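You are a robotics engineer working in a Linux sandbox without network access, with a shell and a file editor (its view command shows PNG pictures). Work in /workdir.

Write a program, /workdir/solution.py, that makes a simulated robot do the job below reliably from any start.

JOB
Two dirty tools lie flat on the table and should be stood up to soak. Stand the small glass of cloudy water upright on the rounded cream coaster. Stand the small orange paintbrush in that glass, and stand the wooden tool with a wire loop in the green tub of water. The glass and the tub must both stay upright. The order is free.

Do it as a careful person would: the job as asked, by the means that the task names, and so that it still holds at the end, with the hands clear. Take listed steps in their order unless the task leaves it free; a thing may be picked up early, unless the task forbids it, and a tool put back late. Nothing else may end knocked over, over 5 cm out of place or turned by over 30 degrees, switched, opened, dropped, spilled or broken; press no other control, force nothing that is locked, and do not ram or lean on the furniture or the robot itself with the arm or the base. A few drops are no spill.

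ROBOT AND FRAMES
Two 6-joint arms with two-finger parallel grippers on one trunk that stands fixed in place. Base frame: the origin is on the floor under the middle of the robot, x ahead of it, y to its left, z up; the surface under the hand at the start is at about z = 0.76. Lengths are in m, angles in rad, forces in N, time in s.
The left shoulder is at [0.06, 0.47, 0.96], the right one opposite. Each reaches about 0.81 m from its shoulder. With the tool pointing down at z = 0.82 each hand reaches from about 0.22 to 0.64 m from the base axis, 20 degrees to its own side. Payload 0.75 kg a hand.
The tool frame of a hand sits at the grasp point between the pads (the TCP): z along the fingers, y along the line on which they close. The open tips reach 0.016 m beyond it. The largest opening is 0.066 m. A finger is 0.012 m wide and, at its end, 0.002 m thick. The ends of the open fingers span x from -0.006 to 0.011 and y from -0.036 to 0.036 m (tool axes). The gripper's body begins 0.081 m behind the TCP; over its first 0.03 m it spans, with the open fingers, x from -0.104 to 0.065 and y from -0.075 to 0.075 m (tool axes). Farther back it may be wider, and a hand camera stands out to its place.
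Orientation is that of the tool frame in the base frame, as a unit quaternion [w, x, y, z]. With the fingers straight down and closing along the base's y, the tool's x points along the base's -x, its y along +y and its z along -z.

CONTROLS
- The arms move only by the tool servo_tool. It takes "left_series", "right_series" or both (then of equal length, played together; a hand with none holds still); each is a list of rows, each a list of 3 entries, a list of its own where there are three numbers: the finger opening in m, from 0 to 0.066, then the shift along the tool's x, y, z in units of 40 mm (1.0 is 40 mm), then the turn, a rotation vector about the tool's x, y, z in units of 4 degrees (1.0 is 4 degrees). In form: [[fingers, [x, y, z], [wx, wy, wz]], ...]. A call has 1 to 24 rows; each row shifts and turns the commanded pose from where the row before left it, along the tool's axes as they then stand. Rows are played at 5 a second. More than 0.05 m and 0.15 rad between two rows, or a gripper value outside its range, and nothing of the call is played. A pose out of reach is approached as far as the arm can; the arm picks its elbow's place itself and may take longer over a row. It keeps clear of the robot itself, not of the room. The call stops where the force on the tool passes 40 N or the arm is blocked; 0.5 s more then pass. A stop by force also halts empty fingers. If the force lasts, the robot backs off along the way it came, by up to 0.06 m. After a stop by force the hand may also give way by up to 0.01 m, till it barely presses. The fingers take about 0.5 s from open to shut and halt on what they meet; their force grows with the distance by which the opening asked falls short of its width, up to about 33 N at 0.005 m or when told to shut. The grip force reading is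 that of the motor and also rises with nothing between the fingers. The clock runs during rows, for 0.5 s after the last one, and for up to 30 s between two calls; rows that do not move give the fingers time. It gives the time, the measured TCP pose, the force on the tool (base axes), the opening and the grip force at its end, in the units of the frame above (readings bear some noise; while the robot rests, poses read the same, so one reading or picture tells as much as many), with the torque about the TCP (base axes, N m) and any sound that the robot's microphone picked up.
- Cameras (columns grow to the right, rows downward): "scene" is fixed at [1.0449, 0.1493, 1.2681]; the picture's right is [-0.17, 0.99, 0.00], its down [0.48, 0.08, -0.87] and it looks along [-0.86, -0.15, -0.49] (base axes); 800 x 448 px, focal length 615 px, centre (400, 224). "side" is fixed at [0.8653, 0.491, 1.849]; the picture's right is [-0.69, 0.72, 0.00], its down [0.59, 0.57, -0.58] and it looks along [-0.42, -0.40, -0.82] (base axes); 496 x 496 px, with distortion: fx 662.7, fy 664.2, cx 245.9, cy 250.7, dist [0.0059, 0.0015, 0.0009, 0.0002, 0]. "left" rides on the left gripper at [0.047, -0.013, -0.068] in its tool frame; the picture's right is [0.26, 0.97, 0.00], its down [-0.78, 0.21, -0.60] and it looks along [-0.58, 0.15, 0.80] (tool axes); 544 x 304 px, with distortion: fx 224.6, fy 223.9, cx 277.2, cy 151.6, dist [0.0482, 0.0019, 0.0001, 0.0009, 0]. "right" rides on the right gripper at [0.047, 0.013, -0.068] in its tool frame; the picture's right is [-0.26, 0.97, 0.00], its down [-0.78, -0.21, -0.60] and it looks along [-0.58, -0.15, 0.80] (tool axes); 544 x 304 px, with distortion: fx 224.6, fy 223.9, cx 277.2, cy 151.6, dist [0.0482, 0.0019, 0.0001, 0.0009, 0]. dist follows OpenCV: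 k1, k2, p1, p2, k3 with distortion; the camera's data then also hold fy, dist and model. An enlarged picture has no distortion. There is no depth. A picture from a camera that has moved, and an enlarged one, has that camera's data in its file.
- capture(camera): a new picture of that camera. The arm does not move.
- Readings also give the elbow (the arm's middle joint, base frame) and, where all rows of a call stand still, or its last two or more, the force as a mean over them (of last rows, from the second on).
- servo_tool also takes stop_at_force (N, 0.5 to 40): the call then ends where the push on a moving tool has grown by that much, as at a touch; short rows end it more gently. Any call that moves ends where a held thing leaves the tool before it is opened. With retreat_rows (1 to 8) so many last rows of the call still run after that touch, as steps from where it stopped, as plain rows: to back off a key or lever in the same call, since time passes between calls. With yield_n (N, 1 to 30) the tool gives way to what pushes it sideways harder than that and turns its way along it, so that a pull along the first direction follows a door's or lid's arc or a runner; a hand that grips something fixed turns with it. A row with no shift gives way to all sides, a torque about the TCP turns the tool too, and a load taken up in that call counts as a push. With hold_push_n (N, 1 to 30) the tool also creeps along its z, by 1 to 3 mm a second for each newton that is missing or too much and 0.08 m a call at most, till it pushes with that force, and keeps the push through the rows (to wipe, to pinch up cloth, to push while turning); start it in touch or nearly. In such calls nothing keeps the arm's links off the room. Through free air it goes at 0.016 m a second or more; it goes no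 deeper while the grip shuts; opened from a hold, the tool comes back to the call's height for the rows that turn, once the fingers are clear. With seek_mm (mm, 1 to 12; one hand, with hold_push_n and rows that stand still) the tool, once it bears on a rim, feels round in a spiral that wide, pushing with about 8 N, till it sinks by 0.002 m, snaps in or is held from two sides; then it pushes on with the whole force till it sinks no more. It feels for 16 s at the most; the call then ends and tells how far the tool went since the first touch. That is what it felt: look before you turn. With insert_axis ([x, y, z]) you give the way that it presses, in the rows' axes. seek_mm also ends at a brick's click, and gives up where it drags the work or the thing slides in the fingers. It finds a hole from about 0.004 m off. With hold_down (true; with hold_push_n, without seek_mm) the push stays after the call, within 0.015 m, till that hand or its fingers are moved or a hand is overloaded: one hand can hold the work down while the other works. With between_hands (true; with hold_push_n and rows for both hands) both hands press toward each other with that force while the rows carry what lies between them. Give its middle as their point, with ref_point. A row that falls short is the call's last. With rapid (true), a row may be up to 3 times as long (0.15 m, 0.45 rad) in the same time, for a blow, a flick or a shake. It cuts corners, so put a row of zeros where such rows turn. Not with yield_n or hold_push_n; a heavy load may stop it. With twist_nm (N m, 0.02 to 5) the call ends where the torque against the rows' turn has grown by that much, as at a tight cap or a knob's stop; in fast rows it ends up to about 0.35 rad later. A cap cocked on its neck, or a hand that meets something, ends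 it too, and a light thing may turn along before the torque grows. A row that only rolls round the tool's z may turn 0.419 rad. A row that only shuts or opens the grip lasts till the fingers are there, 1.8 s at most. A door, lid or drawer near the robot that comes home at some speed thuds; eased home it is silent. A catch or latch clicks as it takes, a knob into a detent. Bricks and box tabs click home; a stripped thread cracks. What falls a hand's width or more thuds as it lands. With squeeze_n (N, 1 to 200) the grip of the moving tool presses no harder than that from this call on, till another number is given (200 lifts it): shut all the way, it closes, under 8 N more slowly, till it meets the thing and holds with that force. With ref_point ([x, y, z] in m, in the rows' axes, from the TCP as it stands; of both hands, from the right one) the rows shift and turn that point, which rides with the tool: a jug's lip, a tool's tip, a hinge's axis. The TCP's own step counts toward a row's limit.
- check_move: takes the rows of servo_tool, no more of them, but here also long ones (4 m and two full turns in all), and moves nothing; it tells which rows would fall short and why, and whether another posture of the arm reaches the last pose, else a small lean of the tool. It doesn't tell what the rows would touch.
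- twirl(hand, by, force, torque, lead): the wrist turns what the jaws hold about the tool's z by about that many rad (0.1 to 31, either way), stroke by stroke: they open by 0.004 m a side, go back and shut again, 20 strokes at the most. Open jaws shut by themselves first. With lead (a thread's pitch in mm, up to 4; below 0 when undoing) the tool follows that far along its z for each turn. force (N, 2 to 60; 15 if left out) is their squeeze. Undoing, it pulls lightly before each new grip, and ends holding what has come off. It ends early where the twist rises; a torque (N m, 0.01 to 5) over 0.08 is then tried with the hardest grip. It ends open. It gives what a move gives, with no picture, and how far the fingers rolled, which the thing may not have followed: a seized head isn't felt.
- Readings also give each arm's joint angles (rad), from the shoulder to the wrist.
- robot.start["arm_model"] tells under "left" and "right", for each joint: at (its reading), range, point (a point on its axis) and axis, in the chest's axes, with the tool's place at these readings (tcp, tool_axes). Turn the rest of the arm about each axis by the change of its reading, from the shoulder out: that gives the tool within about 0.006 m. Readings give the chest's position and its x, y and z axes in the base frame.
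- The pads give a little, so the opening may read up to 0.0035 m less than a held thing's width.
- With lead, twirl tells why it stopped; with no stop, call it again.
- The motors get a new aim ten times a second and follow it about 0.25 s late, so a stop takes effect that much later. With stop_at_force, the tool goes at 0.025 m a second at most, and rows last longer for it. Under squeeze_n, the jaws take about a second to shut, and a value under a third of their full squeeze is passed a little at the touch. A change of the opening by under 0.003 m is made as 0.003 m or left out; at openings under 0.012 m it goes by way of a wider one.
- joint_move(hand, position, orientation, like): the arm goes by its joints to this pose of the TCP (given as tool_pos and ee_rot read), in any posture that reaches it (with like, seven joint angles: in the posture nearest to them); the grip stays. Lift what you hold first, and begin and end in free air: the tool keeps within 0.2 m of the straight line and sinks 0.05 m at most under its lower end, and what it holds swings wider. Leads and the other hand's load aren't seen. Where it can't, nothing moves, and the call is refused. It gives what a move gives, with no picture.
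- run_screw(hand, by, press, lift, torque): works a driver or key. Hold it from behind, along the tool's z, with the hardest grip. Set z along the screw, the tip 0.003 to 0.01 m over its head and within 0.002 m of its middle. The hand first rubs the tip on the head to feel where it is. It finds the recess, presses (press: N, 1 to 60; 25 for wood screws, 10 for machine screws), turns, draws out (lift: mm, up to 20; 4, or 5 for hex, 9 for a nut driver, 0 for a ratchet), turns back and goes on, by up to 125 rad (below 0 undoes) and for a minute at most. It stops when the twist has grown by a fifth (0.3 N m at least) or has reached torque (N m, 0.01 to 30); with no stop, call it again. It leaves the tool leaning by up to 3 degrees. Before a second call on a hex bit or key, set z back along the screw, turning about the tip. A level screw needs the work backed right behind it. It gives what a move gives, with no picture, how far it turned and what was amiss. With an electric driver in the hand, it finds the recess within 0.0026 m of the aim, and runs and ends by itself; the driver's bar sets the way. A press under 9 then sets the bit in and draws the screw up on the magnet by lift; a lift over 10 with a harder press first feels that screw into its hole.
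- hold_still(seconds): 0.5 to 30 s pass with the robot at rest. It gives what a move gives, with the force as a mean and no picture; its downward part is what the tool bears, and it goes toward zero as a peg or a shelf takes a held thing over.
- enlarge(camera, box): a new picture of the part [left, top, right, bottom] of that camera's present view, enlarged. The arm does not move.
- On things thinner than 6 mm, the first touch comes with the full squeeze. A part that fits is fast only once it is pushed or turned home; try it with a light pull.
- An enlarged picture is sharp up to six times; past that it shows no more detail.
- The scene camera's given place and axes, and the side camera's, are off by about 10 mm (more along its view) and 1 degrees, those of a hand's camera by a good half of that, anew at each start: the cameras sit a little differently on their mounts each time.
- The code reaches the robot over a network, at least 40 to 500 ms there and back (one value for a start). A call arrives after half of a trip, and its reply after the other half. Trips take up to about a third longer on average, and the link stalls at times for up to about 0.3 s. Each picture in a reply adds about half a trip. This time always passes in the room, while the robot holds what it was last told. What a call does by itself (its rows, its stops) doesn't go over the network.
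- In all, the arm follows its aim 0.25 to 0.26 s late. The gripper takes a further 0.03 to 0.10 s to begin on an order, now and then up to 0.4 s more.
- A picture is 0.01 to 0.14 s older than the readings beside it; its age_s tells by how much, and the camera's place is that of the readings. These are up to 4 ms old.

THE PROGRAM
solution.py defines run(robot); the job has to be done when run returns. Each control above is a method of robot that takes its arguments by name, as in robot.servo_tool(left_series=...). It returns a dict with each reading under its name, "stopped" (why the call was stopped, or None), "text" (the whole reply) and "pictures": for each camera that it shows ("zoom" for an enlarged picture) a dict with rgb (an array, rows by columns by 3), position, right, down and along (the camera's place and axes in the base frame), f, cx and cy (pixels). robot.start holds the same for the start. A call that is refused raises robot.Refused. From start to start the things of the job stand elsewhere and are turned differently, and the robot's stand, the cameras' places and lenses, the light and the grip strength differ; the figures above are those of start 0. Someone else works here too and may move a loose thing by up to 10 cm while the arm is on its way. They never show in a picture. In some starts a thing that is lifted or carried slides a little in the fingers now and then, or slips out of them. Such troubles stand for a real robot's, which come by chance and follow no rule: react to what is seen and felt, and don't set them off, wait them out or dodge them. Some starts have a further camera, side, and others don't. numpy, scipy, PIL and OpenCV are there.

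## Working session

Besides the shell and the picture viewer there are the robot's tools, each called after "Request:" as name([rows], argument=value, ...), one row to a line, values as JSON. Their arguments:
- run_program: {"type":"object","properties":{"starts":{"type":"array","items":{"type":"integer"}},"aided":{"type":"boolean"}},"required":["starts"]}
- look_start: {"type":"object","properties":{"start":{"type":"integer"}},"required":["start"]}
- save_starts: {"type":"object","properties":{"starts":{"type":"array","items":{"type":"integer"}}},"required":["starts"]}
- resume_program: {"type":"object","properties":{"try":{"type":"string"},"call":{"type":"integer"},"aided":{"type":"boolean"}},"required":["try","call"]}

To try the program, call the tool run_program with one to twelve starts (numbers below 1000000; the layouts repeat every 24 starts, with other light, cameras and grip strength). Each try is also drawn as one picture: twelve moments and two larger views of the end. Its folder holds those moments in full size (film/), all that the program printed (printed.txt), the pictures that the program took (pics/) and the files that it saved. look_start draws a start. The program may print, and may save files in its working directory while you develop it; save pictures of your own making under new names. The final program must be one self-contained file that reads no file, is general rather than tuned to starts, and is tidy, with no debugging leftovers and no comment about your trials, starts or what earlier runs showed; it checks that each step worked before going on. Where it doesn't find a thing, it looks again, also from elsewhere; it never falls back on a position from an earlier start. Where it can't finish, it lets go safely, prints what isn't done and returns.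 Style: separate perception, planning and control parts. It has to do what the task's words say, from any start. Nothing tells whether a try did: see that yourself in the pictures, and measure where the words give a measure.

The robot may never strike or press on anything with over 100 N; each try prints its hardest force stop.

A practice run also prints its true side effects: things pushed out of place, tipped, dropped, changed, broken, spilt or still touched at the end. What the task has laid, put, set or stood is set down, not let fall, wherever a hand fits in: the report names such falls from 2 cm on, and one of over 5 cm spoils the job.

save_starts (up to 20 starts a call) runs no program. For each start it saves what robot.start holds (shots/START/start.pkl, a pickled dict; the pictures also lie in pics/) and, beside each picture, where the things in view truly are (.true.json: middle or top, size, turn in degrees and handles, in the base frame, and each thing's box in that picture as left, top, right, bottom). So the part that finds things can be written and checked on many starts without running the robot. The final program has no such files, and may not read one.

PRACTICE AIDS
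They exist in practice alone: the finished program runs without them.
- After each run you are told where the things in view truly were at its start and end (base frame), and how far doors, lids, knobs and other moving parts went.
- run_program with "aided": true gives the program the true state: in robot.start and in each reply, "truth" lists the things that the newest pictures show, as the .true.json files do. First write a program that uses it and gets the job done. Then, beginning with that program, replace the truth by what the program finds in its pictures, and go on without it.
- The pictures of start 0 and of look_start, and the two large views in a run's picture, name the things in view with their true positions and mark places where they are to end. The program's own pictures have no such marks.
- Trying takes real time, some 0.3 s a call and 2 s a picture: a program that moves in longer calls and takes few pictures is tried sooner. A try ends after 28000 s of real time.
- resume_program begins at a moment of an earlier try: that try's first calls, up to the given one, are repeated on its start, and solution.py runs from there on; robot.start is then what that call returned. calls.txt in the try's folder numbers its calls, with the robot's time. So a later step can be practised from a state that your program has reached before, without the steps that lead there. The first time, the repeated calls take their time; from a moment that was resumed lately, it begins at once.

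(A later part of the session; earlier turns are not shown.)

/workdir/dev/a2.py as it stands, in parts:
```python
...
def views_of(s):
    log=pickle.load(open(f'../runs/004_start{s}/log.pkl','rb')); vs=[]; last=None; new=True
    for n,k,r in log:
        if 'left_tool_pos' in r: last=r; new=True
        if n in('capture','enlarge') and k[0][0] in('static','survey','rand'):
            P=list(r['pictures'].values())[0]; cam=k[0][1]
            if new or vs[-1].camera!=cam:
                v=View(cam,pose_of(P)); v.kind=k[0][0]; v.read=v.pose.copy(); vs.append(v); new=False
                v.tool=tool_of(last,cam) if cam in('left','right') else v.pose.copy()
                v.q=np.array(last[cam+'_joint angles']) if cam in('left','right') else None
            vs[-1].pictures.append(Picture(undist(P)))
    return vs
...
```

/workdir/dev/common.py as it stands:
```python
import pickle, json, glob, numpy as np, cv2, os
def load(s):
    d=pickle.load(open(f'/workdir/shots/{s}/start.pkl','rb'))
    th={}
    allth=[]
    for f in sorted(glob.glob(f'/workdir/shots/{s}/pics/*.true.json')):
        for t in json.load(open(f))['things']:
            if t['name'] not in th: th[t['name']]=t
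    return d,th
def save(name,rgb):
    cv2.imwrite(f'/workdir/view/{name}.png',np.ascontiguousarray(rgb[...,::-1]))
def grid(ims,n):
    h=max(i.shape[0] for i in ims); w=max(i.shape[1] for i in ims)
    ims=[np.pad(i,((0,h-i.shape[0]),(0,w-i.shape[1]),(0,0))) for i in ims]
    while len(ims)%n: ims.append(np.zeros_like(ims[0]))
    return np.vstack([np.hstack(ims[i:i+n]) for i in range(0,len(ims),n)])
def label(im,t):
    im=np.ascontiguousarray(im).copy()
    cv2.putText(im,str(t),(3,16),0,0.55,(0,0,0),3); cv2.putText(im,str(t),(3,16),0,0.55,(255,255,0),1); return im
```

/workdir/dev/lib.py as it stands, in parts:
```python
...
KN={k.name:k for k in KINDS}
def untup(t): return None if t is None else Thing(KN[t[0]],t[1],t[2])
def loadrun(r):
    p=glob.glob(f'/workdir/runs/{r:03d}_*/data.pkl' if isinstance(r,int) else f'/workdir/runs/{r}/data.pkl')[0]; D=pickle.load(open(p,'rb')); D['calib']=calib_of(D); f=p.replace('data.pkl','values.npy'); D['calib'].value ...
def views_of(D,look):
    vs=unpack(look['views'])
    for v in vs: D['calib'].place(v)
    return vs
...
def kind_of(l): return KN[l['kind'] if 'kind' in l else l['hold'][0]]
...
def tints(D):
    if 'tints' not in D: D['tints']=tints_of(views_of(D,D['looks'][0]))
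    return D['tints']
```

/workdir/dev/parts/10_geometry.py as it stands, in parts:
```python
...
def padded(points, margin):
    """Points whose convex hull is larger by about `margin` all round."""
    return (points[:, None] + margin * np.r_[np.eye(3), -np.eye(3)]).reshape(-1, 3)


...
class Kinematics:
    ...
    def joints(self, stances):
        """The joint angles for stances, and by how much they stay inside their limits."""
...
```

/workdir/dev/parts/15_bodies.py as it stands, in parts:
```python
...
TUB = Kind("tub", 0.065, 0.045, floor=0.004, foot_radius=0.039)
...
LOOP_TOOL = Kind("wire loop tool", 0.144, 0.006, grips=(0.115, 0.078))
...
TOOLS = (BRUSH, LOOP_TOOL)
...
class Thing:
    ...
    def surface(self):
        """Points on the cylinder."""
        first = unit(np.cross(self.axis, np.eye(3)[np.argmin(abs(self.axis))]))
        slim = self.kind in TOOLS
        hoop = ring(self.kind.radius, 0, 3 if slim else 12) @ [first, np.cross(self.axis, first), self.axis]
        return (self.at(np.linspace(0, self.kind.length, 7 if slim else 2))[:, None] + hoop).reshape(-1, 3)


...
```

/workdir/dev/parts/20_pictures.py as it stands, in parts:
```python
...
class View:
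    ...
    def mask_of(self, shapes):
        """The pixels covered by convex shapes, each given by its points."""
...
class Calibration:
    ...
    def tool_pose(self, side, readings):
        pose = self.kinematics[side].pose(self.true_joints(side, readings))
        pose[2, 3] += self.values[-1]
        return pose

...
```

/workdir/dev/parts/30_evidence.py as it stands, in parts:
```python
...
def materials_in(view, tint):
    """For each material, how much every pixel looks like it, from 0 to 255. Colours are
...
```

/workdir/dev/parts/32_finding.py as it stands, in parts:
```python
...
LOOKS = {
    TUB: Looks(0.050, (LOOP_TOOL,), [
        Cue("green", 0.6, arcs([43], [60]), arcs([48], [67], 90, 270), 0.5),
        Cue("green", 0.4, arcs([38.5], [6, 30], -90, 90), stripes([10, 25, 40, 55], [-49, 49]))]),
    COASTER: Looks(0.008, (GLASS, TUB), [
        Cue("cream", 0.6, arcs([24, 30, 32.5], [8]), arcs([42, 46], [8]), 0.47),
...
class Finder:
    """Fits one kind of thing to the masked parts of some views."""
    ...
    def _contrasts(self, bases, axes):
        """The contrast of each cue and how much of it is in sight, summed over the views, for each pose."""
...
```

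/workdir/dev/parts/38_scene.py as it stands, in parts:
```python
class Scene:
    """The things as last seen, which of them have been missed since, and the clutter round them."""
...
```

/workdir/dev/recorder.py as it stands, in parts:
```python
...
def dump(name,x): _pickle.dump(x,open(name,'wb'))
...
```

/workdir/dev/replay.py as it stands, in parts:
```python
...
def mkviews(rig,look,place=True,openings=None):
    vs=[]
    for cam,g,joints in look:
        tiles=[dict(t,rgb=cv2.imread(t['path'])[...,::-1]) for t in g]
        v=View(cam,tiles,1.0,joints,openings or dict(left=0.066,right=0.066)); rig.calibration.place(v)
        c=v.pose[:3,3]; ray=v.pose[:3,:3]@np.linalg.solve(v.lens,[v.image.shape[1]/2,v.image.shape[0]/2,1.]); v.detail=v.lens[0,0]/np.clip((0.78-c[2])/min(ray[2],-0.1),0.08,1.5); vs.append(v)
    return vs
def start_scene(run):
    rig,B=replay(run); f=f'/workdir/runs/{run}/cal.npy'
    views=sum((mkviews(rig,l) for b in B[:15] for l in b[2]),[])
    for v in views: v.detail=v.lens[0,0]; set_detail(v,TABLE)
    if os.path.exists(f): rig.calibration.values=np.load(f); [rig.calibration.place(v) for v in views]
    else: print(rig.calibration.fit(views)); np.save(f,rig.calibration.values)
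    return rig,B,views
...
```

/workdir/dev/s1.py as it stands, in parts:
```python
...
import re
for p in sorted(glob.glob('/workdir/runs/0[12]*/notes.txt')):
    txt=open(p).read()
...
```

```bash
cd /workdir/dev; cat parts/20_pictures.py | sed -n 1,150p; cat lib.py; cat recorder.py
```

```text
# =============================================================================
# Perception: pictures, and calibration on the speckle of the table top
# =============================================================================

MIN_DETAIL = 250    # pixels per metre at which the speckle still shows
MIN_MATCHES = 10


def blur(image, sigma):
    return cv2.GaussianBlur(image, (0, 0), sigma)


def local_mean(image, weight, sigma):
    """A Gaussian mean of `image` that counts each pixel by `weight`."""
    if image.ndim == 3:
        return blur(image * weight[..., None], sigma) / (blur(weight, sigma)[..., None] + 1e-6)
    return blur(image * weight, sigma) / (blur(weight, sigma) + 1e-6)


def told_pose(data):
    """The pose of a camera as its picture's data give it."""
    axes = np.array([data["right"], data["down"], data["along"]]).T
    return rigid(Rotation.from_matrix(axes).as_matrix(), data["position"])


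def zoom_boxes(lens, points, detail):
    """Overlapping parts of a camera's view that, enlarged, show the points (given in
    its frame) with about `detail` pixels per metre; and how far off those points are."""
    size = np.array(lens["rgb"].shape[1::-1], float)
    points = points[points[:, 2] > 0.02]
    spots = lens["f"] * points[:, :2] / points[:, 2:] + [lens["cx"], lens["cy"]]
    shown = ((spots > 0) & (spots < size)).all(1)
    if shown.sum() < 3:
        return [], None
    depth = np.median(points[shown, 2])
    low, high = np.maximum(spots[shown].min(0) - 4, 0), np.minimum(spots[shown].max(0) + 4, size)
    tile = size / np.clip(detail * depth / lens["f"], 1, 6)
    counts = np.maximum(np.ceil((high - low) / tile - 0.25), 1).astype(int)
    tile = (high - low) / (counts - 0.15 * (counts - 1))
    corners = low + 0.85 * tile * lattice(range(counts[0]), range(counts[1]))
    return [[*corner.tolist(), *np.minimum(corner + tile, size).tolist()] for corner in corners
            if ((spots[shown] > corner) & (spots[shown] < corner + tile)).all(1).any()], depth


def lens_matrix(f, cx, cy):
    return np.array([[f, 0, cx - 0.5], [0, f, cy - 0.5], [0, 0, 1.0]])


def stitch(tiles):
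    """Joins enlarged pictures taken from one place, evening out their exposure.
    Gives the picture, the mask of its filled pixels and its lens."""
    f = max(tile["f"] for tile in tiles)
    corners = np.array([(np.array([(0, 0), tile["rgb"].shape[1::-1]]) - [tile["cx"], tile["cy"]]) * f / tile["f"]
                        for tile in tiles])
    low, high = corners.min((0, 1)), corners.max((0, 1))
    lens, size = lens_matrix(f, *-low), tuple(np.ceil(high - low).astype(int))
    image, filled = np.zeros(size[::-1] + (3,), np.float32), np.zeros(size[::-1], bool)
    for tile in tiles:
        warp = (lens @ np.linalg.inv(lens_matrix(tile["f"], tile["cx"], tile["cy"])))[:2]
        colours = np.ascontiguousarray(tile["rgb"][..., :3])
        inside = cv2.warpAffine((colours.max(2) > 0).astype(np.float32), warp, size) > 0.99
        colours = cv2.warpAffine(colours, warp, size).astype(np.float32)
        shared = inside & filled
        if shared.sum() > 100:
            colours *= (image[shared].mean() + 1) / (colours[shared].mean() + 1)
        image[inside & ~filled] = colours[inside & ~filled]
        filled |= inside
    return image, filled, lens


class View:
    """What one camera saw from one place."""

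    def __init__(self, camera, tiles, depth, joints, openings):
        self.camera = camera
        self.told = told_pose(tiles[-1])    # the camera's pose by the readings: x right, y down, z along
        self.pose = self.told               # its true pose, as far as known
        self.joints, self.openings = joints, openings
        self.image, self.filled, self.lens = stitch(tiles)
        self.clear = self.filled            # the pixels that the robot itself doesn't cover
        self.detail = self.lens[0, 0] / depth    # pixels per metre at what it was aimed at
        self.materials = None

    def local(self, points):
        return carry(np.linalg.inv(self.pose), points)

    def pixels(self, points):
        spots = self.local(points) @ self.lens.T
        return spots[..., :2] / np.maximum(spots[..., 2:], 1e-6)

    def mask_of(self, shapes):
        """The pixels covered by convex shapes, each given by its points."""
        mask = np.zeros(self.filled.shape, np.uint8)
        for points in shapes:
            points = points[self.local(points)[:, 2] > 0.01]
            if len(points) > 2:
                cv2.fillConvexPoly(mask, cv2.convexHull(np.round(self.pixels(points)).astype(np.int32)), 1)
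        return mask > 0

    def flatten(self, sheet):
        """The view as if painted on the sheet: its colours, and its pixels per
        metre there (zero where it shows nothing of the sheet)."""
        to_camera = np.c_[self.pose[:3, :3].T @ sheet.axes.T * sheet.step, self.local(sheet.origin)]
        warp = self.lens @ to_camera
        flags = cv2.INTER_LINEAR | cv2.WARP_INVERSE_MAP
        cols, rows = (np.arange(n, dtype=np.float32) for n in sheet.size)
        depth = to_camera[2, 0] * cols + to_camera[2, 1] * rows[:, None] + to_camera[2, 2]
        inside = cv2.warpPerspective(self.clear * np.uint8(255), warp, sheet.size, flags=flags) == 255
        inside &= depth > 0.02
        detail = np.sqrt(abs(np.linalg.det(warp)) / np.maximum(depth, 0.02) ** 3) / sheet.step
        excess = np.median(detail[inside]) * sheet.step if inside.any() else 0
        colours = blur(self.image, 0.4 * excess) if excess > 1.3 else self.image
        return cv2.warpPerspective(colours, warp, sheet.size, flags=flags), (detail * inside).astype(np.float32)

    def speckle(self, sheet):
        """The fine pattern of light and dark on the sheet, free of lighting and
        exposure, and where it is seen."""
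        colours, detail = self.flatten(sheet)
        seen = (detail > MIN_DETAIL).astype(np.float32)
        grey = local_mean(colours.mean(2), seen, max(0.0007 / sheet.step, 0.5))
        level = local_mean(grey, seen, 0.004 / sheet.step)
        return seen * np.clip((grey - level) / (level + 40), -0.35, 0.35), seen


def match_speckle(pattern, seen, reference, known, sheet, reach, most=40):
    """Where patches of `pattern` lie in `reference`, no farther off than `reach`.
    Gives the two sets of places, without those that break the common warp."""
    half, reach = int(round(0.012 / sheet.step)), int(np.ceil(reach / sheet.step))
    box = (2 * half + 1,) * 2
    usable = cv2.erode((seen > 0).astype(np.uint8), np.ones(box), borderValue=0) > 0
    usable &= (cv2.blur(np.abs(pattern), box) > 0.02) & (known > 0)
    stride = max(half * 2 // 3, int(np.sqrt(usable.sum() / most)))
    here, there = [], []
    for row, col in np.argwhere(usable[::stride, ::stride]) * stride:
        top, left = max(row - half - reach, 0), max(col - half - reach, 0)
        window = reference[top:row + half + reach + 1, left:col + half + reach + 1]
        patch = pattern[row - half:row + half + 1, col - half:col + half + 1]
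        fit = cv2.matchTemplate(window, patch, cv2.TM_CCOEFF_NORMED)
        _, peak, _, (c, r) = cv2.minMaxLoc(fit)
        if peak > 0.5 and 0 < r < fit.shape[0] - 1 and 0 < c < fit.shape[1] - 1:
            here.append([col, row])
            there.append([left + half + c + summit(*fit[r, c - 1:c + 2]),
                          top + half + r + summit(*fit[r - 1:r + 2, c])])
    if len(here) < MIN_MATCHES:
        return None
    here, there = np.array(here, float), np.array(there, float)
    _, agree = cv2.findHomography(here, there, cv2.RANSAC, 1.5)
    if agree is None or agree.sum() < MIN_MATCHES:
        return None
    agree = agree.ravel() > 0
import glob
exec(''.join(open(f).read()+'\n\n' for f in sorted(glob.glob('/workdir/dev/parts/*.py'))))
from common import *
def stance_pose(s): return rigid(stance_axes(s),s[:3])
def pose_of(P): 
    R=np.array([P['right'],P['down'],P['along']]).T
    return rigid(Rotation.from_matrix(R).as_matrix(),P['position'])
def undist(P):
    if 'dist' not in P: return P
    K=np.array([[P['f'],0,P['cx']-.5],[0,P['fy'],P['cy']-.5],[0,0,1]]); f=P['f']*1.03
    K2=np.array([[f,0,P['cx']-.5],[0,f,P['cy']-.5],[0,0,1]])
    return dict(P,rgb=cv2.undistort(P['rgb'],K,np.array(P['dist']),None,K2),f=f)
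def tool_of(r,h):
    q=r[h+'_ee_rot']; return rigid(Rotation.from_quat(q[1:]+q[:1]).as_matrix(),r[h+'_tool_pos'])
def unpack(vs):
    out=[]
    for d in vs:
        R=d['told']; tiles=[dict(rgb=cv2.imdecode(png,1)[...,::-1 if png.ravel()[0]==255 else 1],f=l[0,0],cx=l[0,2]+.5,cy=l[1,2]+.5,right=R[:3,0],down=R[:3,1],along=R[:3,2],position=R[:3,3]) for png,l in d['pics']]
        v=View(d['camera'],tiles,d.get('depth',1),d['joints'],d.get('openings',dict(left=0.066,right=0.066))); v.pose=d['pose']; v.ntiles=len(tiles)
        out.append(v)
    return out
def calib_of(D):
    st=D['start']; c=Calibration({s:Kinematics(st['arm_model'][s],st['chest position']) for s in SIDES},st['pictures']); c.values=D['values'].copy(); return c
def u8(x): return np.clip(x,0,255).astype(np.uint8)
def fit_to(im,w,h):
    k=min(w/im.shape[1],h/im.shape[0]); return cv2.resize(im,None,fx=k,fy=k,interpolation=cv2.INTER_AREA)
def latest(s,name='views.pkl'): return sorted(glob.glob(f'/workdir/runs/*_start{s}/{name}'))[-1]
def loadviews(s):
    D=pickle.load(open(latest(s),'rb')); return unpack(D['views']),D
def flat(v,sheet):
    c,d=v.flatten(sheet); return u8(c*(d>0)[...,None]),d
NAMES={'small glass':GLASS,'round clay coaster':COASTER,'small paintbrush':BRUSH,'wire loop tool':LOOP_TOOL,'clay reclaim tub':TUB}
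def true_things(T):
    out={}
    for n,k in NAMES.items():
        t=T[n]; c=np.array(t['centre'])
        if k in TOOLS:
            ax=-heading(np.radians(t['yaw'])); c[2]=TABLE_Z+k.radius; out[k]=Thing(k,c-ax*k.length/2,ax)
        else: out[k]=Thing(k,np.r_[c[:2],t['foot_top_z'][0]],np.array([0,0,1.]))
    return out
def clutter_pic(c):
    H=((c.field<0).sum(0)*c.CELL); im=cv2.applyColorMap(np.clip(H/0.15*255,0,255).astype(np.uint8),cv2.COLORMAP_JET)[...,::-1].copy()
    im[H==0]=60; im[c.room>0]=200
    return cv2.resize(im,None,fx=4,fy=4,interpolation=cv2.INTER_NEAREST)
def fake_clutter(th):
    c=Clutter.__new__(Clutter); c.sheet=Sheet.level(AREA_LOW,AREA_HIGH,TABLE_Z,c.CELL); cells=c.sheet.grid(); levels=np.arange(0,0.3,c.CELL)
    H=np.zeros(cells.shape[:2],np.float32)
    for n,t in th.items():
        if n in NAMES or not ('size' in t or 'corners' in t): continue
        if 'corners' in t: P=np.array(t['corners']); top=t['top_z']+0.02
        else:
            a=heading(np.radians(t.get('yaw',0))); b=np.cross(UP,a); P=np.array([t['centre']+i*a*t['size'][0]/2+j*b*t['size'][1]/2 for i,j in((1,1),(1,-1),(-1,-1),(-1,1))]); top=t['foot_top_z'][1]+0.02
        m=np.zeros(H.shape,np.uint8); cv2.fillConvexPoly(m,np.round(c.sheet.pixels(P)).astype(np.int32),1); H=np.maximum(H,m*(top-TABLE_Z))
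    taken=levels[:,None,None]<H
    c.field=(ndimage.distance_transform_edt(~taken)-0.5)*c.CELL
    c.room=ndimage.distance_transform_edt(np.pad((H==0)&(cells[...,0]>0.25)&(cells[...,1]>-0.2),1))[1:-1,1:-1]*c.CELL
    return c
def fmt(s): return '(%.2f %.2f %.3f %4.0f %3.0f)'%(*s[:3],*np.degrees(s[3:]))

KN={k.name:k for k in KINDS}
def untup(t): return None if t is None else Thing(KN[t[0]],t[1],t[2])
def loadrun(r):
    p=glob.glob(f'/workdir/runs/{r:03d}_*/data.pkl' if isinstance(r,int) else f'/workdir/runs/{r}/data.pkl')[0]; D=pickle.load(open(p,'rb')); D['calib']=calib_of(D); f=p.replace('data.pkl','values.npy'); D['calib'].values=np.load(f) if os.path.exists(f) else D['calib'].values; D['name']=p.split('/')[-2]; return D
def views_of(D,look):
    vs=unpack(look['views'])
    for v in vs: D['calib'].place(v)
    return vs
def bright(im,g=0.7): return u8(255*(np.clip(im,0,255)/255)**g)
def st_of(D,r,side):
    q=np.array(r[side+'_joint angles'])[Kinematics.REAL_JOINTS]; return D['calib'].tool_pose(side,q),q
def show_events(D,side,a,b):
    ev=[e for e in D['events'] if a<=e[0]<=b]; p1=st_of(D,ev[-1][3],side)[0][:3,3]
    for n,name,k,r in ev:
        p,q=st_of(D,r,side); print(n,len(k.get(side+'_series',[])),((p[:3,3]-p1)*1e3).round(1),np.round(r[side+'_ft_force']),round(r[side+'_gripper_width']*1e3,1))
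    print(q.round(2))
RUNS=['008_start3','010_start0','010_start1','010_start2','010_start4']+['012_start%d'%i for i in(5,7,8,12,13,20)]
def true_thing(truth,kind):
    t=[truth.get(n) for n,k in NAMES.items() if k is kind][0]; c=np.array(t['centre'])
    if kind in TOOLS:
        el=np.radians(np.arange(0,90,0.25)); ext=np.ptp(t['foot_top_z']); w=t['size'][2]; tilt=np.radians(t['tilt'] if t['tilt']<=90 else 180-t['tilt'])
        roll=np.arccos(np.clip(np.cos(tilt)/np.cos(el),0,1)); model=kind.length*np.sin(el)+(w*np.cos(roll)+t['size'][1]*np.sin(roll))*np.cos(el)
        up=np.sin(el[np.argmin(abs(model-ext)+1e3*(el>tilt+0.01))]); up=0 if up<0.03 else up
        ax=-heading(np.radians(t['yaw']))*np.sqrt(1-up*up)+up*UP
        if not up and c[2]<TABLE_Z+kind.radius+0.002: c[2]=TABLE_Z+kind.radius
        return Thing(kind,c-ax*kind.length/2,ax)
    return Thing(kind,np.r_[c[:2],t['foot_top_z'][0]],UP)
def crop(v,th,size=170,image=None,k=1.0):
    p=v.pixels(th.middle); L=v.local(th.middle); s=v.lens[0,0]/max(L[2],0.02); r=k*max(th.kind.length*0.62,th.kind.radius*1.9)*s; h=size/2
    M=np.array([[h/r,0,h-p[0]*h/r],[0,h/r,h-p[1]*h/r]])
    return label(cv2.warpAffine(u8(v.image if image is None else image),M,(size,size),flags=cv2.INTER_AREA),'%s %d'%(v.camera[:2],s))
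def kind_of(l): return KN[l['kind'] if 'kind' in l else l['hold'][0]]
TABLE=Job.TABLE
def set_detail(v,points):
    if v.detail!=v.lens[0,0]: return
    L=v.local(points); p=v.pixels(points); ok=(L[:,2]>0.02)&(p>0).all(1)&(p<v.image.shape[1::-1]).all(1)
    v.detail=v.lens[0,0]/np.median(L[ok,2] if ok.any() else abs(L[:,2]))
def tints(D):
    if 'tints' not in D: D['tints']=tints_of(views_of(D,D['looks'][0]))
    return D['tints']
import pickle as _pickle, time as _time, traceback as _tb
NAMES={'small glass':GLASS,'round clay coaster':COASTER,'small paintbrush':BRUSH,'wire loop tool':LOOP_TOOL,'clay reclaim tub':TUB}
class REC:
    truth={}; looks=[]; events=[]; n=0; t=0; job=None; trace=[]; fits=[]; on=False
NOTES=[]
def note(*a): NOTES.append('[%d %.0fs] '%(REC.n,REC.t)+' '.join(np.array2string(x,precision=1,suppress_small=True,max_line_width=200) if isinstance(x,np.ndarray) else ('%.2f'%x if isinstance(x,(float,np.floating)) else str(x)) for x in a))
def dump(name,x): _pickle.dump(x,open(name,'wb'))
class Recorder:
    def __init__(s,robot):
        s.robot=robot; s.start=robot.start; s.Refused=robot.Refused; s.see(robot.start)
    def see(s,r):
        for t in r.get('truth',[]):
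            old=REC.truth.get(t['name'])
            held=REC.job and (REC.job.hold and NAMES.get(t['name']) is REC.job.hold.kind)
            if old and 'centre' in t and t['name'] not in('used paper towel','lid') and not held and np.linalg.norm(np.subtract(old['centre'],t['centre']))>0.004: note('MOVED',t['name'],(np.subtract(t['centre'],old['centre']))*1e3,'since',old['n'])
            REC.truth[t['name']]=dict(t,n=REC.n)
            if t['name'] in NAMES: REC.trace.append((REC.n,REC.t,t))
    def __getattr__(s,name):
        def f(**k):
            r=getattr(s.robot,name)(**k); REC.n+=1; REC.t=r.get('time',REC.t); s.see(r)
            if r.get('stopped'): note('STOPPED',r['stopped'])
            if name!='enlarge':
                REC.events.append((REC.n,name,k,{a:b for a,b in r.items() if a not in('pictures','truth')}))
                for a in r:
                    if 'sound' in a or 'heard' in a or 'short' in a: note(a,r[a])
            return r
        return f
_vinit=View.__init__
def _vi(self,camera,tiles,depth,joints,openings):
    _vinit(self,camera,tiles,depth,joints,openings)
    self.raw=dict(depth=depth,camera=camera,told=self.told,joints=joints,openings=openings,pics=[(cv2.imencode('.jpg',t['rgb'][...,2::-1],[1,97,cv2.IMWRITE_JPEG_SAMPLING_FACTOR,cv2.IMWRITE_JPEG_SAMPLING_FACTOR_444])[1],lens_matrix(t['f'],t['cx'],t['cy'])) for t in tiles])
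View.__init__=_vi
def pack(views):
    for v in views: v.raw['pose']=v.pose
    return [v.raw for v in views]
def tup(t): return None if t is None else (t.kind.name,t.base.copy(),t.axis.copy())
def true_thing(kind):
    t=[REC.truth.get(n) for n,k in NAMES.items() if k is kind][0]
    if t is None: return None
    c=np.array(t['centre'])
    if kind in TOOLS:
        el=np.radians(np.arange(0,90,0.25)); ext=np.ptp(t['foot_top_z']); w=t['size'][2]; tilt=np.radians(t['tilt'] if t['tilt']<=90 else 180-t['tilt'])
        roll=np.arccos(np.clip(np.cos(tilt)/np.cos(el),0,1)); model=kind.length*np.sin(el)+(w*np.cos(roll)+t['size'][1]*np.sin(roll))*np.cos(el)
        up=np.sin(el[np.argmin(abs(model-ext)+1e3*(el>tilt+0.01))]); up=0 if up<0.03 else up
        ax=-heading(np.radians(t['yaw']))*np.sqrt(1-up*up)+up*UP
        if not up and c[2]<TABLE_Z+kind.radius+0.002: c[2]=TABLE_Z+kind.radius
        return Thing(kind,c-ax*kind.length/2,ax)
    return Thing(kind,np.r_[c[:2],t['foot_top_z'][0]],UP)
def record(what,views,**k): REC.looks.append(dict(what=what,n=REC.n,views=pack(views),truth=dict(REC.truth),**k))
def ang(a,b): return np.degrees(np.arccos(np.clip(a.axis@b.axis,-1,1)))
_cert=Finder.certainty
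def _c(self,thing):
    c=_cert(self,thing); REC.fits.append((c,thing)); return c
Finder.certainty=_c
_find,_fih=find,find_in_hand
def versus(f):
    t=true_thing(f.kind)
    return ['err',(f.middle-t.middle)*1e3,ang(f,t)] if t else []
def find(kind,views,things,anywhere=False):
    REC.fits=[]; f=_find(kind,views,things,anywhere); last=things.get(kind)
    cert=[c for c,x in REC.fits if x is f][0] if f else max([c for c,x in REC.fits],default=0.)
    record('find',views,kind=kind.name,anywhere=anywhere,things=[tup(x) for x in things.values()],found=tup(f),cert=cert)
    note('L%d'%(len(REC.looks)-1),'wide' if anywhere else 'near',kind.name[:5],'nv',len(views),'cert',cert,*((['shift',(f.middle-last.middle)*1e3] if last else ['at',f.middle*1e3])+versus(f) if f else ['NONE']))
    return f
def find_in_hand(hold,pose,views):
    REC.fits=[]; h=_fih(hold,pose,views); record('hand',views,hold=tup(hold),tool=pose,found=tup(h),cert=REC.fits[-1][0])
    note('L%d'%(len(REC.looks)-1),'hand',hold.kind.name[:5],'nv',len(views),'cert',REC.fits[-1][0],*(['shift',(h.middle-hold.middle)*1e3,ang(h,hold)]+versus(h.carried(pose)) if h else ['NONE']))
    return h
def spy(cls,name,before=None,after=None):
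    old=getattr(cls,name)
    def f(self,*a,**k):
        if before: before(self,*a,**k)
        r=old(self,*a,**k)
        if after: after(self,r,*a,**k)
        return r
    setattr(cls,name,f)
def st(s): return '(%.3f %.3f %.3f %.0f %.0f)'%(*s[:3],*np.degrees(s[3:]))
spy(Calibration,'fit',after=lambda s,r,v:note('fit',{c:r.count(c) for c in r}))
spy(Job,'move',before=lambda s,v,rel:note('MOVE',v.hold.kind.name[:5],v.side,'relayed' if rel else '','cost',v.cost,st(v.stances[1]),'grip %.3f'%(-v.hold.base@v.hold.axis)))
spy(Job,'lower',before=lambda s,side,at,t:note('lower',st(at),'lean',np.degrees(np.arccos((stance_axes(at)@s.hold.axis)[2]))),after=lambda s,r,side,at,t:note('lowered',r,'off',(s.arms[side].stance-at)[:3]*1e3,'fz',s.arms[side].support))
spy(Job,'let_go',before=lambda s,side:note('LET_GO',_tb.format_exc().strip().split('\n')[-1]))
spy(Arm,'grip',after=lambda s,r,o,steps:o==0 and note('gripped w',s.width*1e3,'fz',s.support))
spy(Arm,'touch_down',after=lambda s,r,at:note('touched',(s.stance-at)[:3]*1e3,'fz',s.support))
def run(robot):
    job=None
    try:
        job=REC.job=Job(Recorder(robot)); job.run()
    except Exception: print(_tb.format_exc()[-900:])
    finally:
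        note('end',[(n[6:11],t['tilt']) for n,t in REC.truth.items() if n in NAMES]); open('notes.txt','w').write('\n'.join(NOTES)+'\n')
        dump('data.pkl',dict(looks=REC.looks,start=dict(robot.start),values=job.rig.calibration.values,events=REC.events,trace=REC.trace))
```

View /workdir/view/r1.png

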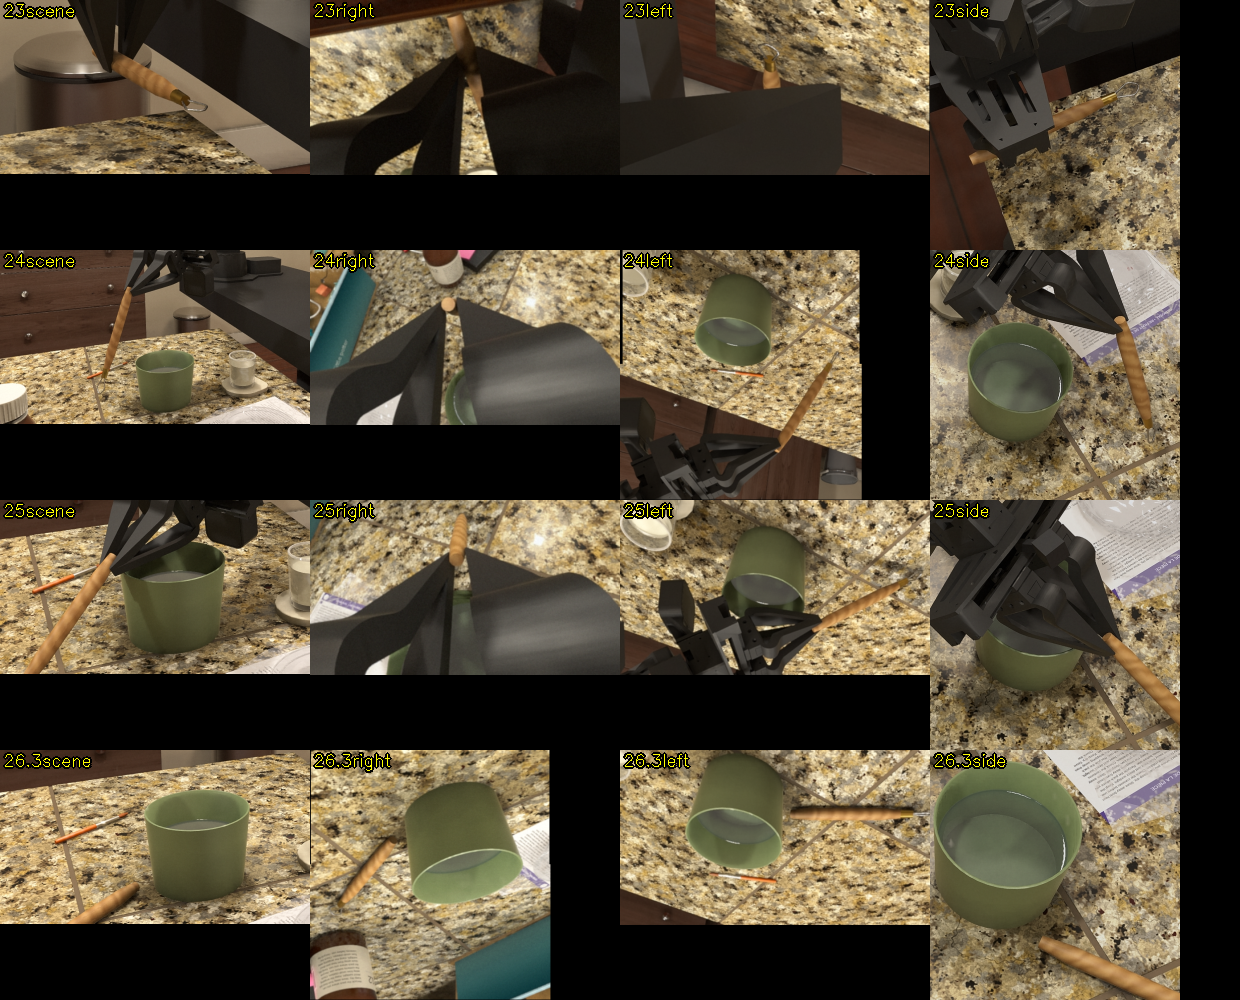

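```bash
cd /workdir/dev; ls ../runs | tr '\n' ' '; echo; for r in ../runs/01[5-9]_* ../runs/02[0-2]_*; do grep -H "hand" $r/notes.txt | grep -E "NONE|cert 0\.[0-8]" | sed 's#../runs/##; s#/notes.txt##' ; done | cut -c1-170; cat ../runs/01[5-9]_*/notes.txt ../runs/02[0-2]_*/notes.txt | grep -c " hand "; cat h2.py; cat g2.py
```

```text
003_start0 004_start0 004_start2 004_start4 005_start1 006_start3 007_start3 008_start3 009_start0 009_start1 009_start2 009_start4 009_start5 009_start6 010_start0 010_start1 010_start2 010_start4 011_start0 012_start12 012_start13 012_start20 012_start5 012_start7 012_start8 013_start5 014_start10 014_start11 014_start14 014_start9 015_start15 015_start16 015_start17 015_start18 015_start19 015_start21 015_start22 015_start23 016_start120 016_start121 016_start122 016_start123 016_start124 016_start125 016_start126 016_start127 016_start128 016_start129 017_start129 018_start125 018_start129 018_start130 018_start131 018_start132 018_start133 018_start134 018_start15 019_start133 019_start134 019_start135 019_start136 020_start137 020_start138 020_start139 020_start140 020_start141 020_start142 020_start143 020_start144 020_start145 020_start146 021_start147 021_start148 021_start149 021_start150 021_start151 021_start152 021_start153 021_start154 021_start155 021_start156 022_start157 022_start158 022_start159 022_start160 022_start161 022_start162 022_start163 022_start164 022_start165 022_start166 023_start240 023_start241 023_start242 023_start243 023_start244 023_start245 023_start246 023_start247 023_start248 023_start249 023_start250 023_start251 
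615
from lib import *
import sys
def variant(shifts,turns,rounds=2):
    def f(hold,pose,views):
        finder, thing = Finder(hold.kind, views, [view.filled for view in views]), hold.carried(pose)
        for _ in range(rounds):
            bp = (carry(pose, FINGERTIP / 2 * UP) - thing.base) @ thing.axis
            thing = finder.refined(thing, pose[:3, 1], shifts, turns, bp)
        return thing,finder.scores(thing.base[None],thing.axis[None])[0]
    return f
def multi(hold,pose,views):
    finder, start = Finder(hold.kind, views, [view.filled for view in views]), hold.carried(pose); out=[]
    for shifts,turns,pen in (((0.008,0.001,0.003),(0.05,0.15),0),((0.004,0.004,0.004),(0.02,0.03),0.05)):
        thing=start
        for _ in range(2):
            bp = (carry(pose, FINGERTIP / 2 * UP) - thing.base) @ thing.axis
            thing = finder.refined(thing, pose[:3, 1], shifts, turns, bp)
        out.append((finder.scores(thing.base[None],thing.axis[None])[0]-pen,thing))
    s,t=max(out,key=lambda o:o[0]); return t,s
V=[variant((0.008,0.001,0.003),(0.05,0.15)),variant((0.008,0.0025,0.003),(0.05,0.15)),variant((0.006,0.003,0.004),(0.03,0.1)),multi]
rows=[]
for p in sorted(glob.glob('/workdir/runs/01[3-6]_*/data.pkl'))[int(sys.argv[1])::2]:
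    D=loadrun(p.split('/')[-2]); L=D['looks']
    for i,l in enumerate(L[:-1]):
        if l['what']=='hand' and kind_of(l) in TOOLS and L[i+1]['n']==l['n'] and L[i+1]['found'] and kind_of(L[i+1]) is GOALS[kind_of(l)]:
            kind=kind_of(l); vs=views_of(D,l); T=tints(D)
            for v in vs: v.materials=materials_in(v,T[v.camera])
            tr=true_thing(l['truth'],kind); g=untup(L[i+1]['found']); off=g.base-true_thing(l['truth'],g.kind).base; off[2]=0
            inside=tr.base[2]<g.base[2]+g.kind.length
            r=[]
            for f in V:
                t,s=f(untup(l['hold']),l['tool'],vs); e=t.at(np.array([0,0.5*kind.length]))-tr.at(np.array([0,0.5*kind.length]))-off
                al=e@tr.axis; r.append([np.linalg.norm(e-al[:,None]*tr.axis,axis=1).max()*1e3,al[0]*1e3,s])
            rows.append((D['name'],i,kind.name[:5],inside,np.array(r)))
pickle.dump(rows,open(f'h2_{sys.argv[1]}.pkl','wb'))
import pickle,numpy as np
rows=sum((pickle.load(open(f'g1_{i}.pkl','rb')) for i in (0,1)),[])
for k in sorted({r[:2] for r in rows}):
    R=sorted((r for r in rows if r[:2]==k),key=lambda r:r[2],reverse='empty' in k[1]); w=max(R,key=lambda r:r[5]); a=max(R,key=lambda r:r[6])
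    print(*k,len(R),'med %.2f'%R[len(R)//2][2],['%.2f %s/%d'%(r[2],r[3][1:].replace('_start',':'),r[4]) for r in R[:3]],'' if not w[5] else 'worst %.0fmm %s/%d, %.0fdeg %s/%d'%(w[5],w[3],w[4],a[6],a[3],a[4]))grep: ../runs/017_start129/notes.txt: No such file or directory
```

```bash
cd /workdir/dev; export OMP_NUM_THREADS=1 OPENBLAS_NUM_THREADS=1; for k in glass paint wire; do cat ../runs/01[5689]_*/notes.txt ../runs/02[0-2]_*/notes.txt | grep " hand $k" | sed 's/.*cert //' | cut -d' ' -f1 | sort -n | awk -v k=$k '{a[NR]=$1} END{print k,NR,a[1],a[2],a[3],a[4],a[5],a[int(NR/10)],a[int(NR/2)]}'; done
grep -H " hand " ../runs/01[5689]_*/notes.txt ../runs/02[0-2]_*/notes.txt | awk '{ if ($NF>8) print }' | sed 's#../runs/##; s#/notes.txt##' | cut -c1-150 | head -30
cat > r6.py <<'E'
from replay import *
rig,B,views=start_scene('023_start245'); S=Scene(views)
for b in range(20,26):
    for l in B[b][2]:
        vs=mkviews(rig,l,openings=dict(left=0.066,right=0.012))
        p=rig.calibration.tool_pose('right',vs[0].joints['right']); print(b,B[b][:2],[v.camera for v in vs],p[:3,3].round(3),p[:3,2].round(2))
print(S.things[LOOP_TOOL],S.things[TUB])
E
python3 r6.py
```

```text
glass 161 1.33 1.38 1.40 1.41 1.42 1.60 2.11
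paint 211 1.68 1.73 1.82 1.82 1.86 2.26 3.10
wire 243 1.76 2.12 2.14 2.20 2.20 2.33 2.76
016_start129:[130 155s] L8 hand glass nv 4 cert 2.46 shift [ 8.1  0.9 14.6] 12.75 err [-1.2 -4.   6.2] 12.54
016_start129:[386 412s] L40 hand paint nv 4 cert 1.73 shift [-8.  -1.2  1.9] 6.77 err [14.  -3.3 -7.5] 15.94
018_start131:[210 257s] L22 hand paint nv 4 cert 3.10 shift [-1.5  2.1 -3.7] 11.44 err [ 2.7 -3.9  5.1] 11.00
020_start138:[339 408s] L41 hand paint nv 4 cert 2.44 shift [ 2.4 -6.8 -1.4] 7.35 err [ 5.4 -6.8  2.6] 8.97
020_start140:[408 395s] L52 hand paint nv 4 cert 3.76 shift [ 2.2  4.4 13.5] 12.39 err [-13.4   1.1  -7.9] 11.79
020_start144:[245 264s] L29 hand paint nv 4 cert 3.15 shift [ 1.1  1.6 -2.6] 8.84 err [0.8 2.6 1.6] 11.49
021_start155:[384 348s] L47 hand paint nv 4 cert 2.43 shift [-3.  -1.  -4.7] 7.33 err [4.2 2.6 4.3] 8.14
021_start155:[390 354s] L48 hand paint nv 4 cert 1.93 shift [3.6 0.3 2.1] 14.93 err [1.1 3.1 2.1] 21.99
021_start155:[516 475s] L61 hand paint nv 4 cert 2.56 shift [ 0.1 -1.   9.5] 17.32 err [  2.9   0.7 -14. ] 17.70
022_start159:[214 281s] L22 hand paint nv 4 cert 4.92 shift [-0.7  0.6 -2.1] 6.50 err [ 1.8 -1.2 -0.9] 9.90
20 (146, 206.5) ['scene', 'right', 'left', 'side'] [ 0.33  -0.385  1.06 ] [ 0.17  0.54 -0.83]
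20 (146, 206.5) ['scene', 'right', 'left', 'side'] [ 0.33  -0.385  1.06 ] [ 0.17  0.54 -0.83]
20 (146, 206.5) ['scene', 'right', 'left', 'side'] [ 0.33  -0.385  1.06 ] [ 0.17  0.54 -0.83]
20 (146, 206.5) ['scene', 'right', 'left', 'side'] [ 0.33  -0.385  1.06 ] [ 0.17  0.54 -0.83]
20 (146, 206.5) ['scene', 'right', 'left', 'side'] [ 0.33  -0.385  1.06 ] [ 0.17  0.54 -0.83]
21 (168, 229.8) ['scene', 'right', 'left', 'side'] [ 0.26  -0.183  0.837] [ 0.01  0.   -1.  ]
22 (174, 235.0) ['scene', 'right', 'left', 'side'] [ 0.262 -0.18   0.797] [ 0.01  0.   -1.  ]
23 (189, 251.4) ['scene', 'right', 'left', 'side'] [ 0.262 -0.18   0.815] [ 0. -0. -1.]
24 (196, 263.7) ['scene', 'right', 'left', 'side'] [0.471 0.12  0.951] [ 0.72  0.47 -0.51]
25 (206, 275.5) ['scene', 'right', 'left', 'side'] [0.473 0.111 0.843] [ 0.71  0.45 -0.54]
Thing(kind=Kind(name='wire loop tool', length=0.144, radius=0.006, grips=(0.115, 0.078), floor=0.0, foot_radius=0.0), base=array([ 0.25000868, -0.0686337 ,  0.766     ]), axis=array([ 0.08783872, -0.99613471,  0.        ])) Thing(kind=Kind(name='tub', length=0.065, radius=0.045, grips=(), floor=0.004, foot_radius=0.039), base=array([0.42703072, 0.09522303, 0.76      ]), axis=array([0., 0., 1.]))
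```

```bash
cd /workdir/dev; export OMP_NUM_THREADS=1 OPENBLAS_NUM_THREADS=1; cat > k1.py <<'E'
from lib import *
import sys
rows=[]
for p in sorted(glob.glob('/workdir/runs/02[0-2]_*/data.pkl'))[int(sys.argv[1])::2]:
    D=loadrun(p.split('/')[-2]); L=D['looks']; T=tints(D)
    for i,l in enumerate(L):
        if l['what']=='find' and kind_of(l) in TOOLS and l['found']:
            f=untup(l['found'])
            if not f.is_standing: continue
            vs=views_of(D,l)
            for v in vs: v.materials=materials_in(v,T[v.camera])
            things={KN[t[0]]:untup(t) for t in l['things']}; looks=LOOKS[f.kind]
            covers=[padded(things[c].surface(),0.001) for c in looks.covers if c in things]
            per=[]
            for v in vs:
                F=Finder(f.kind,[v],[v.clear&~v.mask_of(covers)]); c,s=F._contrasts(f.base[None],f.axis[None]); per.append((v.camera,c[0,0],s[0,0]))
            rows.append((D['name'],i,f.kind.name[:5],per))
pickle.dump(rows,open(f'k1_{sys.argv[1]}.pkl','wb'))
E
python3 k1.py 0 & python3 k1.py 1; wait; python3 - <<'E'
import pickle,numpy as np
rows=sum((pickle.load(open(f'/workdir/dev/k1_{i}.pkl','rb')) for i in (0,1)),[])
for k in ('paint','wire '):
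    for noside in (0,1):
        R=[(sorted([c for cam,c,s in r[3] if not(noside and cam=='side')])[-2],r) for r in rows if r[2]==k]; R.sort(key=lambda a:a[0])
        print(k,noside,len(R),np.round([a for a,_ in R[:8]],2),np.median([a for a,_ in R]).round(2))
        print('   ',R[0][1][:2],[(c,round(a,2),round(s,2)) for c,a,s in R[0][1][3]])
E
```

```text
paint 0 58 [0.4  0.58 0.67 0.74 0.74 0.75 0.77 0.77] 0.96
    ('020_start138', 49) [('scene', np.float64(0.36), np.float64(1.0)), ('right', np.float64(0.63), np.float64(1.0)), ('left', np.float64(0.24), np.float64(0.6)), ('side', np.float64(0.4), np.float64(1.0))]
paint 1 58 [0.34 0.36 0.37 0.38 0.4  0.4  0.43 0.47] 0.89
    ('020_start144', 35) [('scene', np.float64(1.0), np.float64(1.0)), ('right', np.float64(0.34), np.float64(0.4)), ('left', np.float64(0.0), np.float64(0.0)), ('side', np.float64(1.0), np.float64(1.0))]
wire  0 59 [0.76 0.76 0.81 0.82 0.83 0.83 0.85 0.86] 0.93
    ('021_start155', 57) [('scene', np.float64(0.48), np.float64(1.0)), ('right', np.float64(0.76), np.float64(1.0)), ('left', np.float64(0.7), np.float64(1.0)), ('side', np.float64(0.95), np.float64(1.0))]
wire  1 59 [0.61 0.62 0.63 0.64 0.64 0.64 0.65 0.66] 0.8
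    ('021_start155', 42) [('scene', np.float64(0.6), np.float64(1.0)), ('right', np.float64(0.86), np.float64(1.0)), ('left', np.float64(0.61), np.float64(1.0)), ('side', np.float64(0.95), np.float64(1.0))]
```

```bash
cd /workdir/dev; cp -r parts parts_v023; cat parts/10_geometry.py | sed -n 1,75p; cat ed.py check.py; grep -A40 "246" ../runs/023_start246/*.txt | head -0; ls ../runs/023_start246 ../shots/246
```

```text
# =============================================================================
# Geometry
# =============================================================================

def rigid(rotation, position):
    """A 4x4 pose from a rotation matrix and a position."""
    pose = np.eye(4)
    pose[:3, :3], pose[:3, 3] = rotation, position
    return pose


def carry(pose, points):
    """Points given in the frame `pose`, expressed in its parent frame."""
    return np.asarray(points) @ pose[:3, :3].T + pose[:3, 3]


def nudged(pose, change):
    """`pose` shifted by change[:3] and turned about its own origin by change[3:]."""
    return rigid(cv2.Rodrigues(np.array(change[3:6], float))[0] @ pose[:3, :3],
                 pose[:3, 3] + change[:3])


def pose_change(old, new):
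    """The inverse of `nudged`: the shift and rotation vector from old to new."""
    turn = Rotation.from_matrix(new[:3, :3] @ old[:3, :3].T).as_rotvec()
    return np.r_[new[:3, 3] - old[:3, 3], turn]


def unit(vectors):
    return vectors / np.linalg.norm(vectors, axis=-1, keepdims=True)


def heading(angle):
    """Level unit vectors for angles about the base's z."""
    return np.stack([np.cos(angle), np.sin(angle), np.zeros_like(angle)], -1)


def wrap(angle):
    return (angle + np.pi) % (2 * np.pi) - np.pi


def ring(radius, height, count):
    return radius * heading(np.arange(count) * 2 * np.pi / count) + [0, 0, height]


def lattice(*axes):
    """Every combination of the values along the given axes, one to a row."""
    return np.stack(np.meshgrid(*axes, indexing="ij"), -1).reshape(-1, len(axes))


def padded(points, margin):
    """Points whose convex hull is larger by about `margin` all round."""
    return (points[:, None] + margin * np.r_[np.eye(3), -np.eye(3)]).reshape(-1, 3)


class Sheet:
    """A pixel grid laid on a plane in space."""

    def __init__(self, origin, col_axis, row_axis, size, step):
        self.origin, self.step = np.array(origin, float), step
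        self.axes = np.array([col_axis, row_axis], float)
        self.size = tuple(int(round(side / step)) for side in size)

    @classmethod
    def level(cls, low, high, z, step):
        """The level rectangle between two corners; columns along x, rows along y."""
        return cls([low[0], low[1], z], [1, 0, 0], [0, 1, 0], np.subtract(high, low)[:2], step)

    def points(self, pixels):
        return self.origin + self.step * np.asarray(pixels) @ self.axes

    def pixels(self, points):
        return (np.asarray(points) - self.origin) @ self.axes.T / self.step

    def grid(self):
def sub(f,a,b):
    f='/workdir/dev/'+('parts/'+f if f[0].isdigit() else f); s=open(f).read(); assert s.count(a)==1,(f,s.count(a),a); open(f,'w').write(s.replace(a,b))
import symtable,builtins,ast,re
src=open('/workdir/solution.py').read(); top=symtable.symtable(src,'s','exec')
defined={s.get_name() for s in top.get_symbols() if s.is_assigned() or s.is_imported() or s.is_namespace()}|set(dir(builtins)); used=set()
def walk(t):
    for s in t.get_symbols():
        if s.is_global() and s.is_referenced():
            used.add(s.get_name())
            if s.get_name() not in defined: print('UNDEFINED',s.get_name(),'in',t.get_name())
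    for c in t.get_children(): walk(c)
walk(top)
tree=ast.parse(src); attrs=set()
for n in ast.walk(tree):
    if isinstance(n,ast.FunctionDef): attrs.add(n.name)
    if isinstance(n,ast.Attribute) and isinstance(n.ctx,ast.Store): attrs.add(n.attr)
    if isinstance(n,ast.ClassDef):
        for m in n.body:
            for k in ast.walk(m):
                if isinstance(k,ast.Name) and isinstance(k.ctx,ast.Store) and not isinstance(m,ast.FunctionDef): attrs.add(k.id)
for n in ast.walk(tree):
    if isinstance(n,ast.Attribute) and isinstance(n.value,ast.Name) and n.value.id in('self','arm','view','visit','kind','thing','hold') and n.attr not in attrs: print('NO ATTRIBUTE',n.value.id,n.attr,n.lineno)
un=[x for x in defined-set(dir(builtins))-used-{'run'}]
if un: print('unused:',un)
exec(compile(src,'s','exec'),{})
../runs/023_start246:
cal.npy
calls.txt
film
film.png
pics
printed.txt
solution.py

../shots/246:
pics
start.pkl
```

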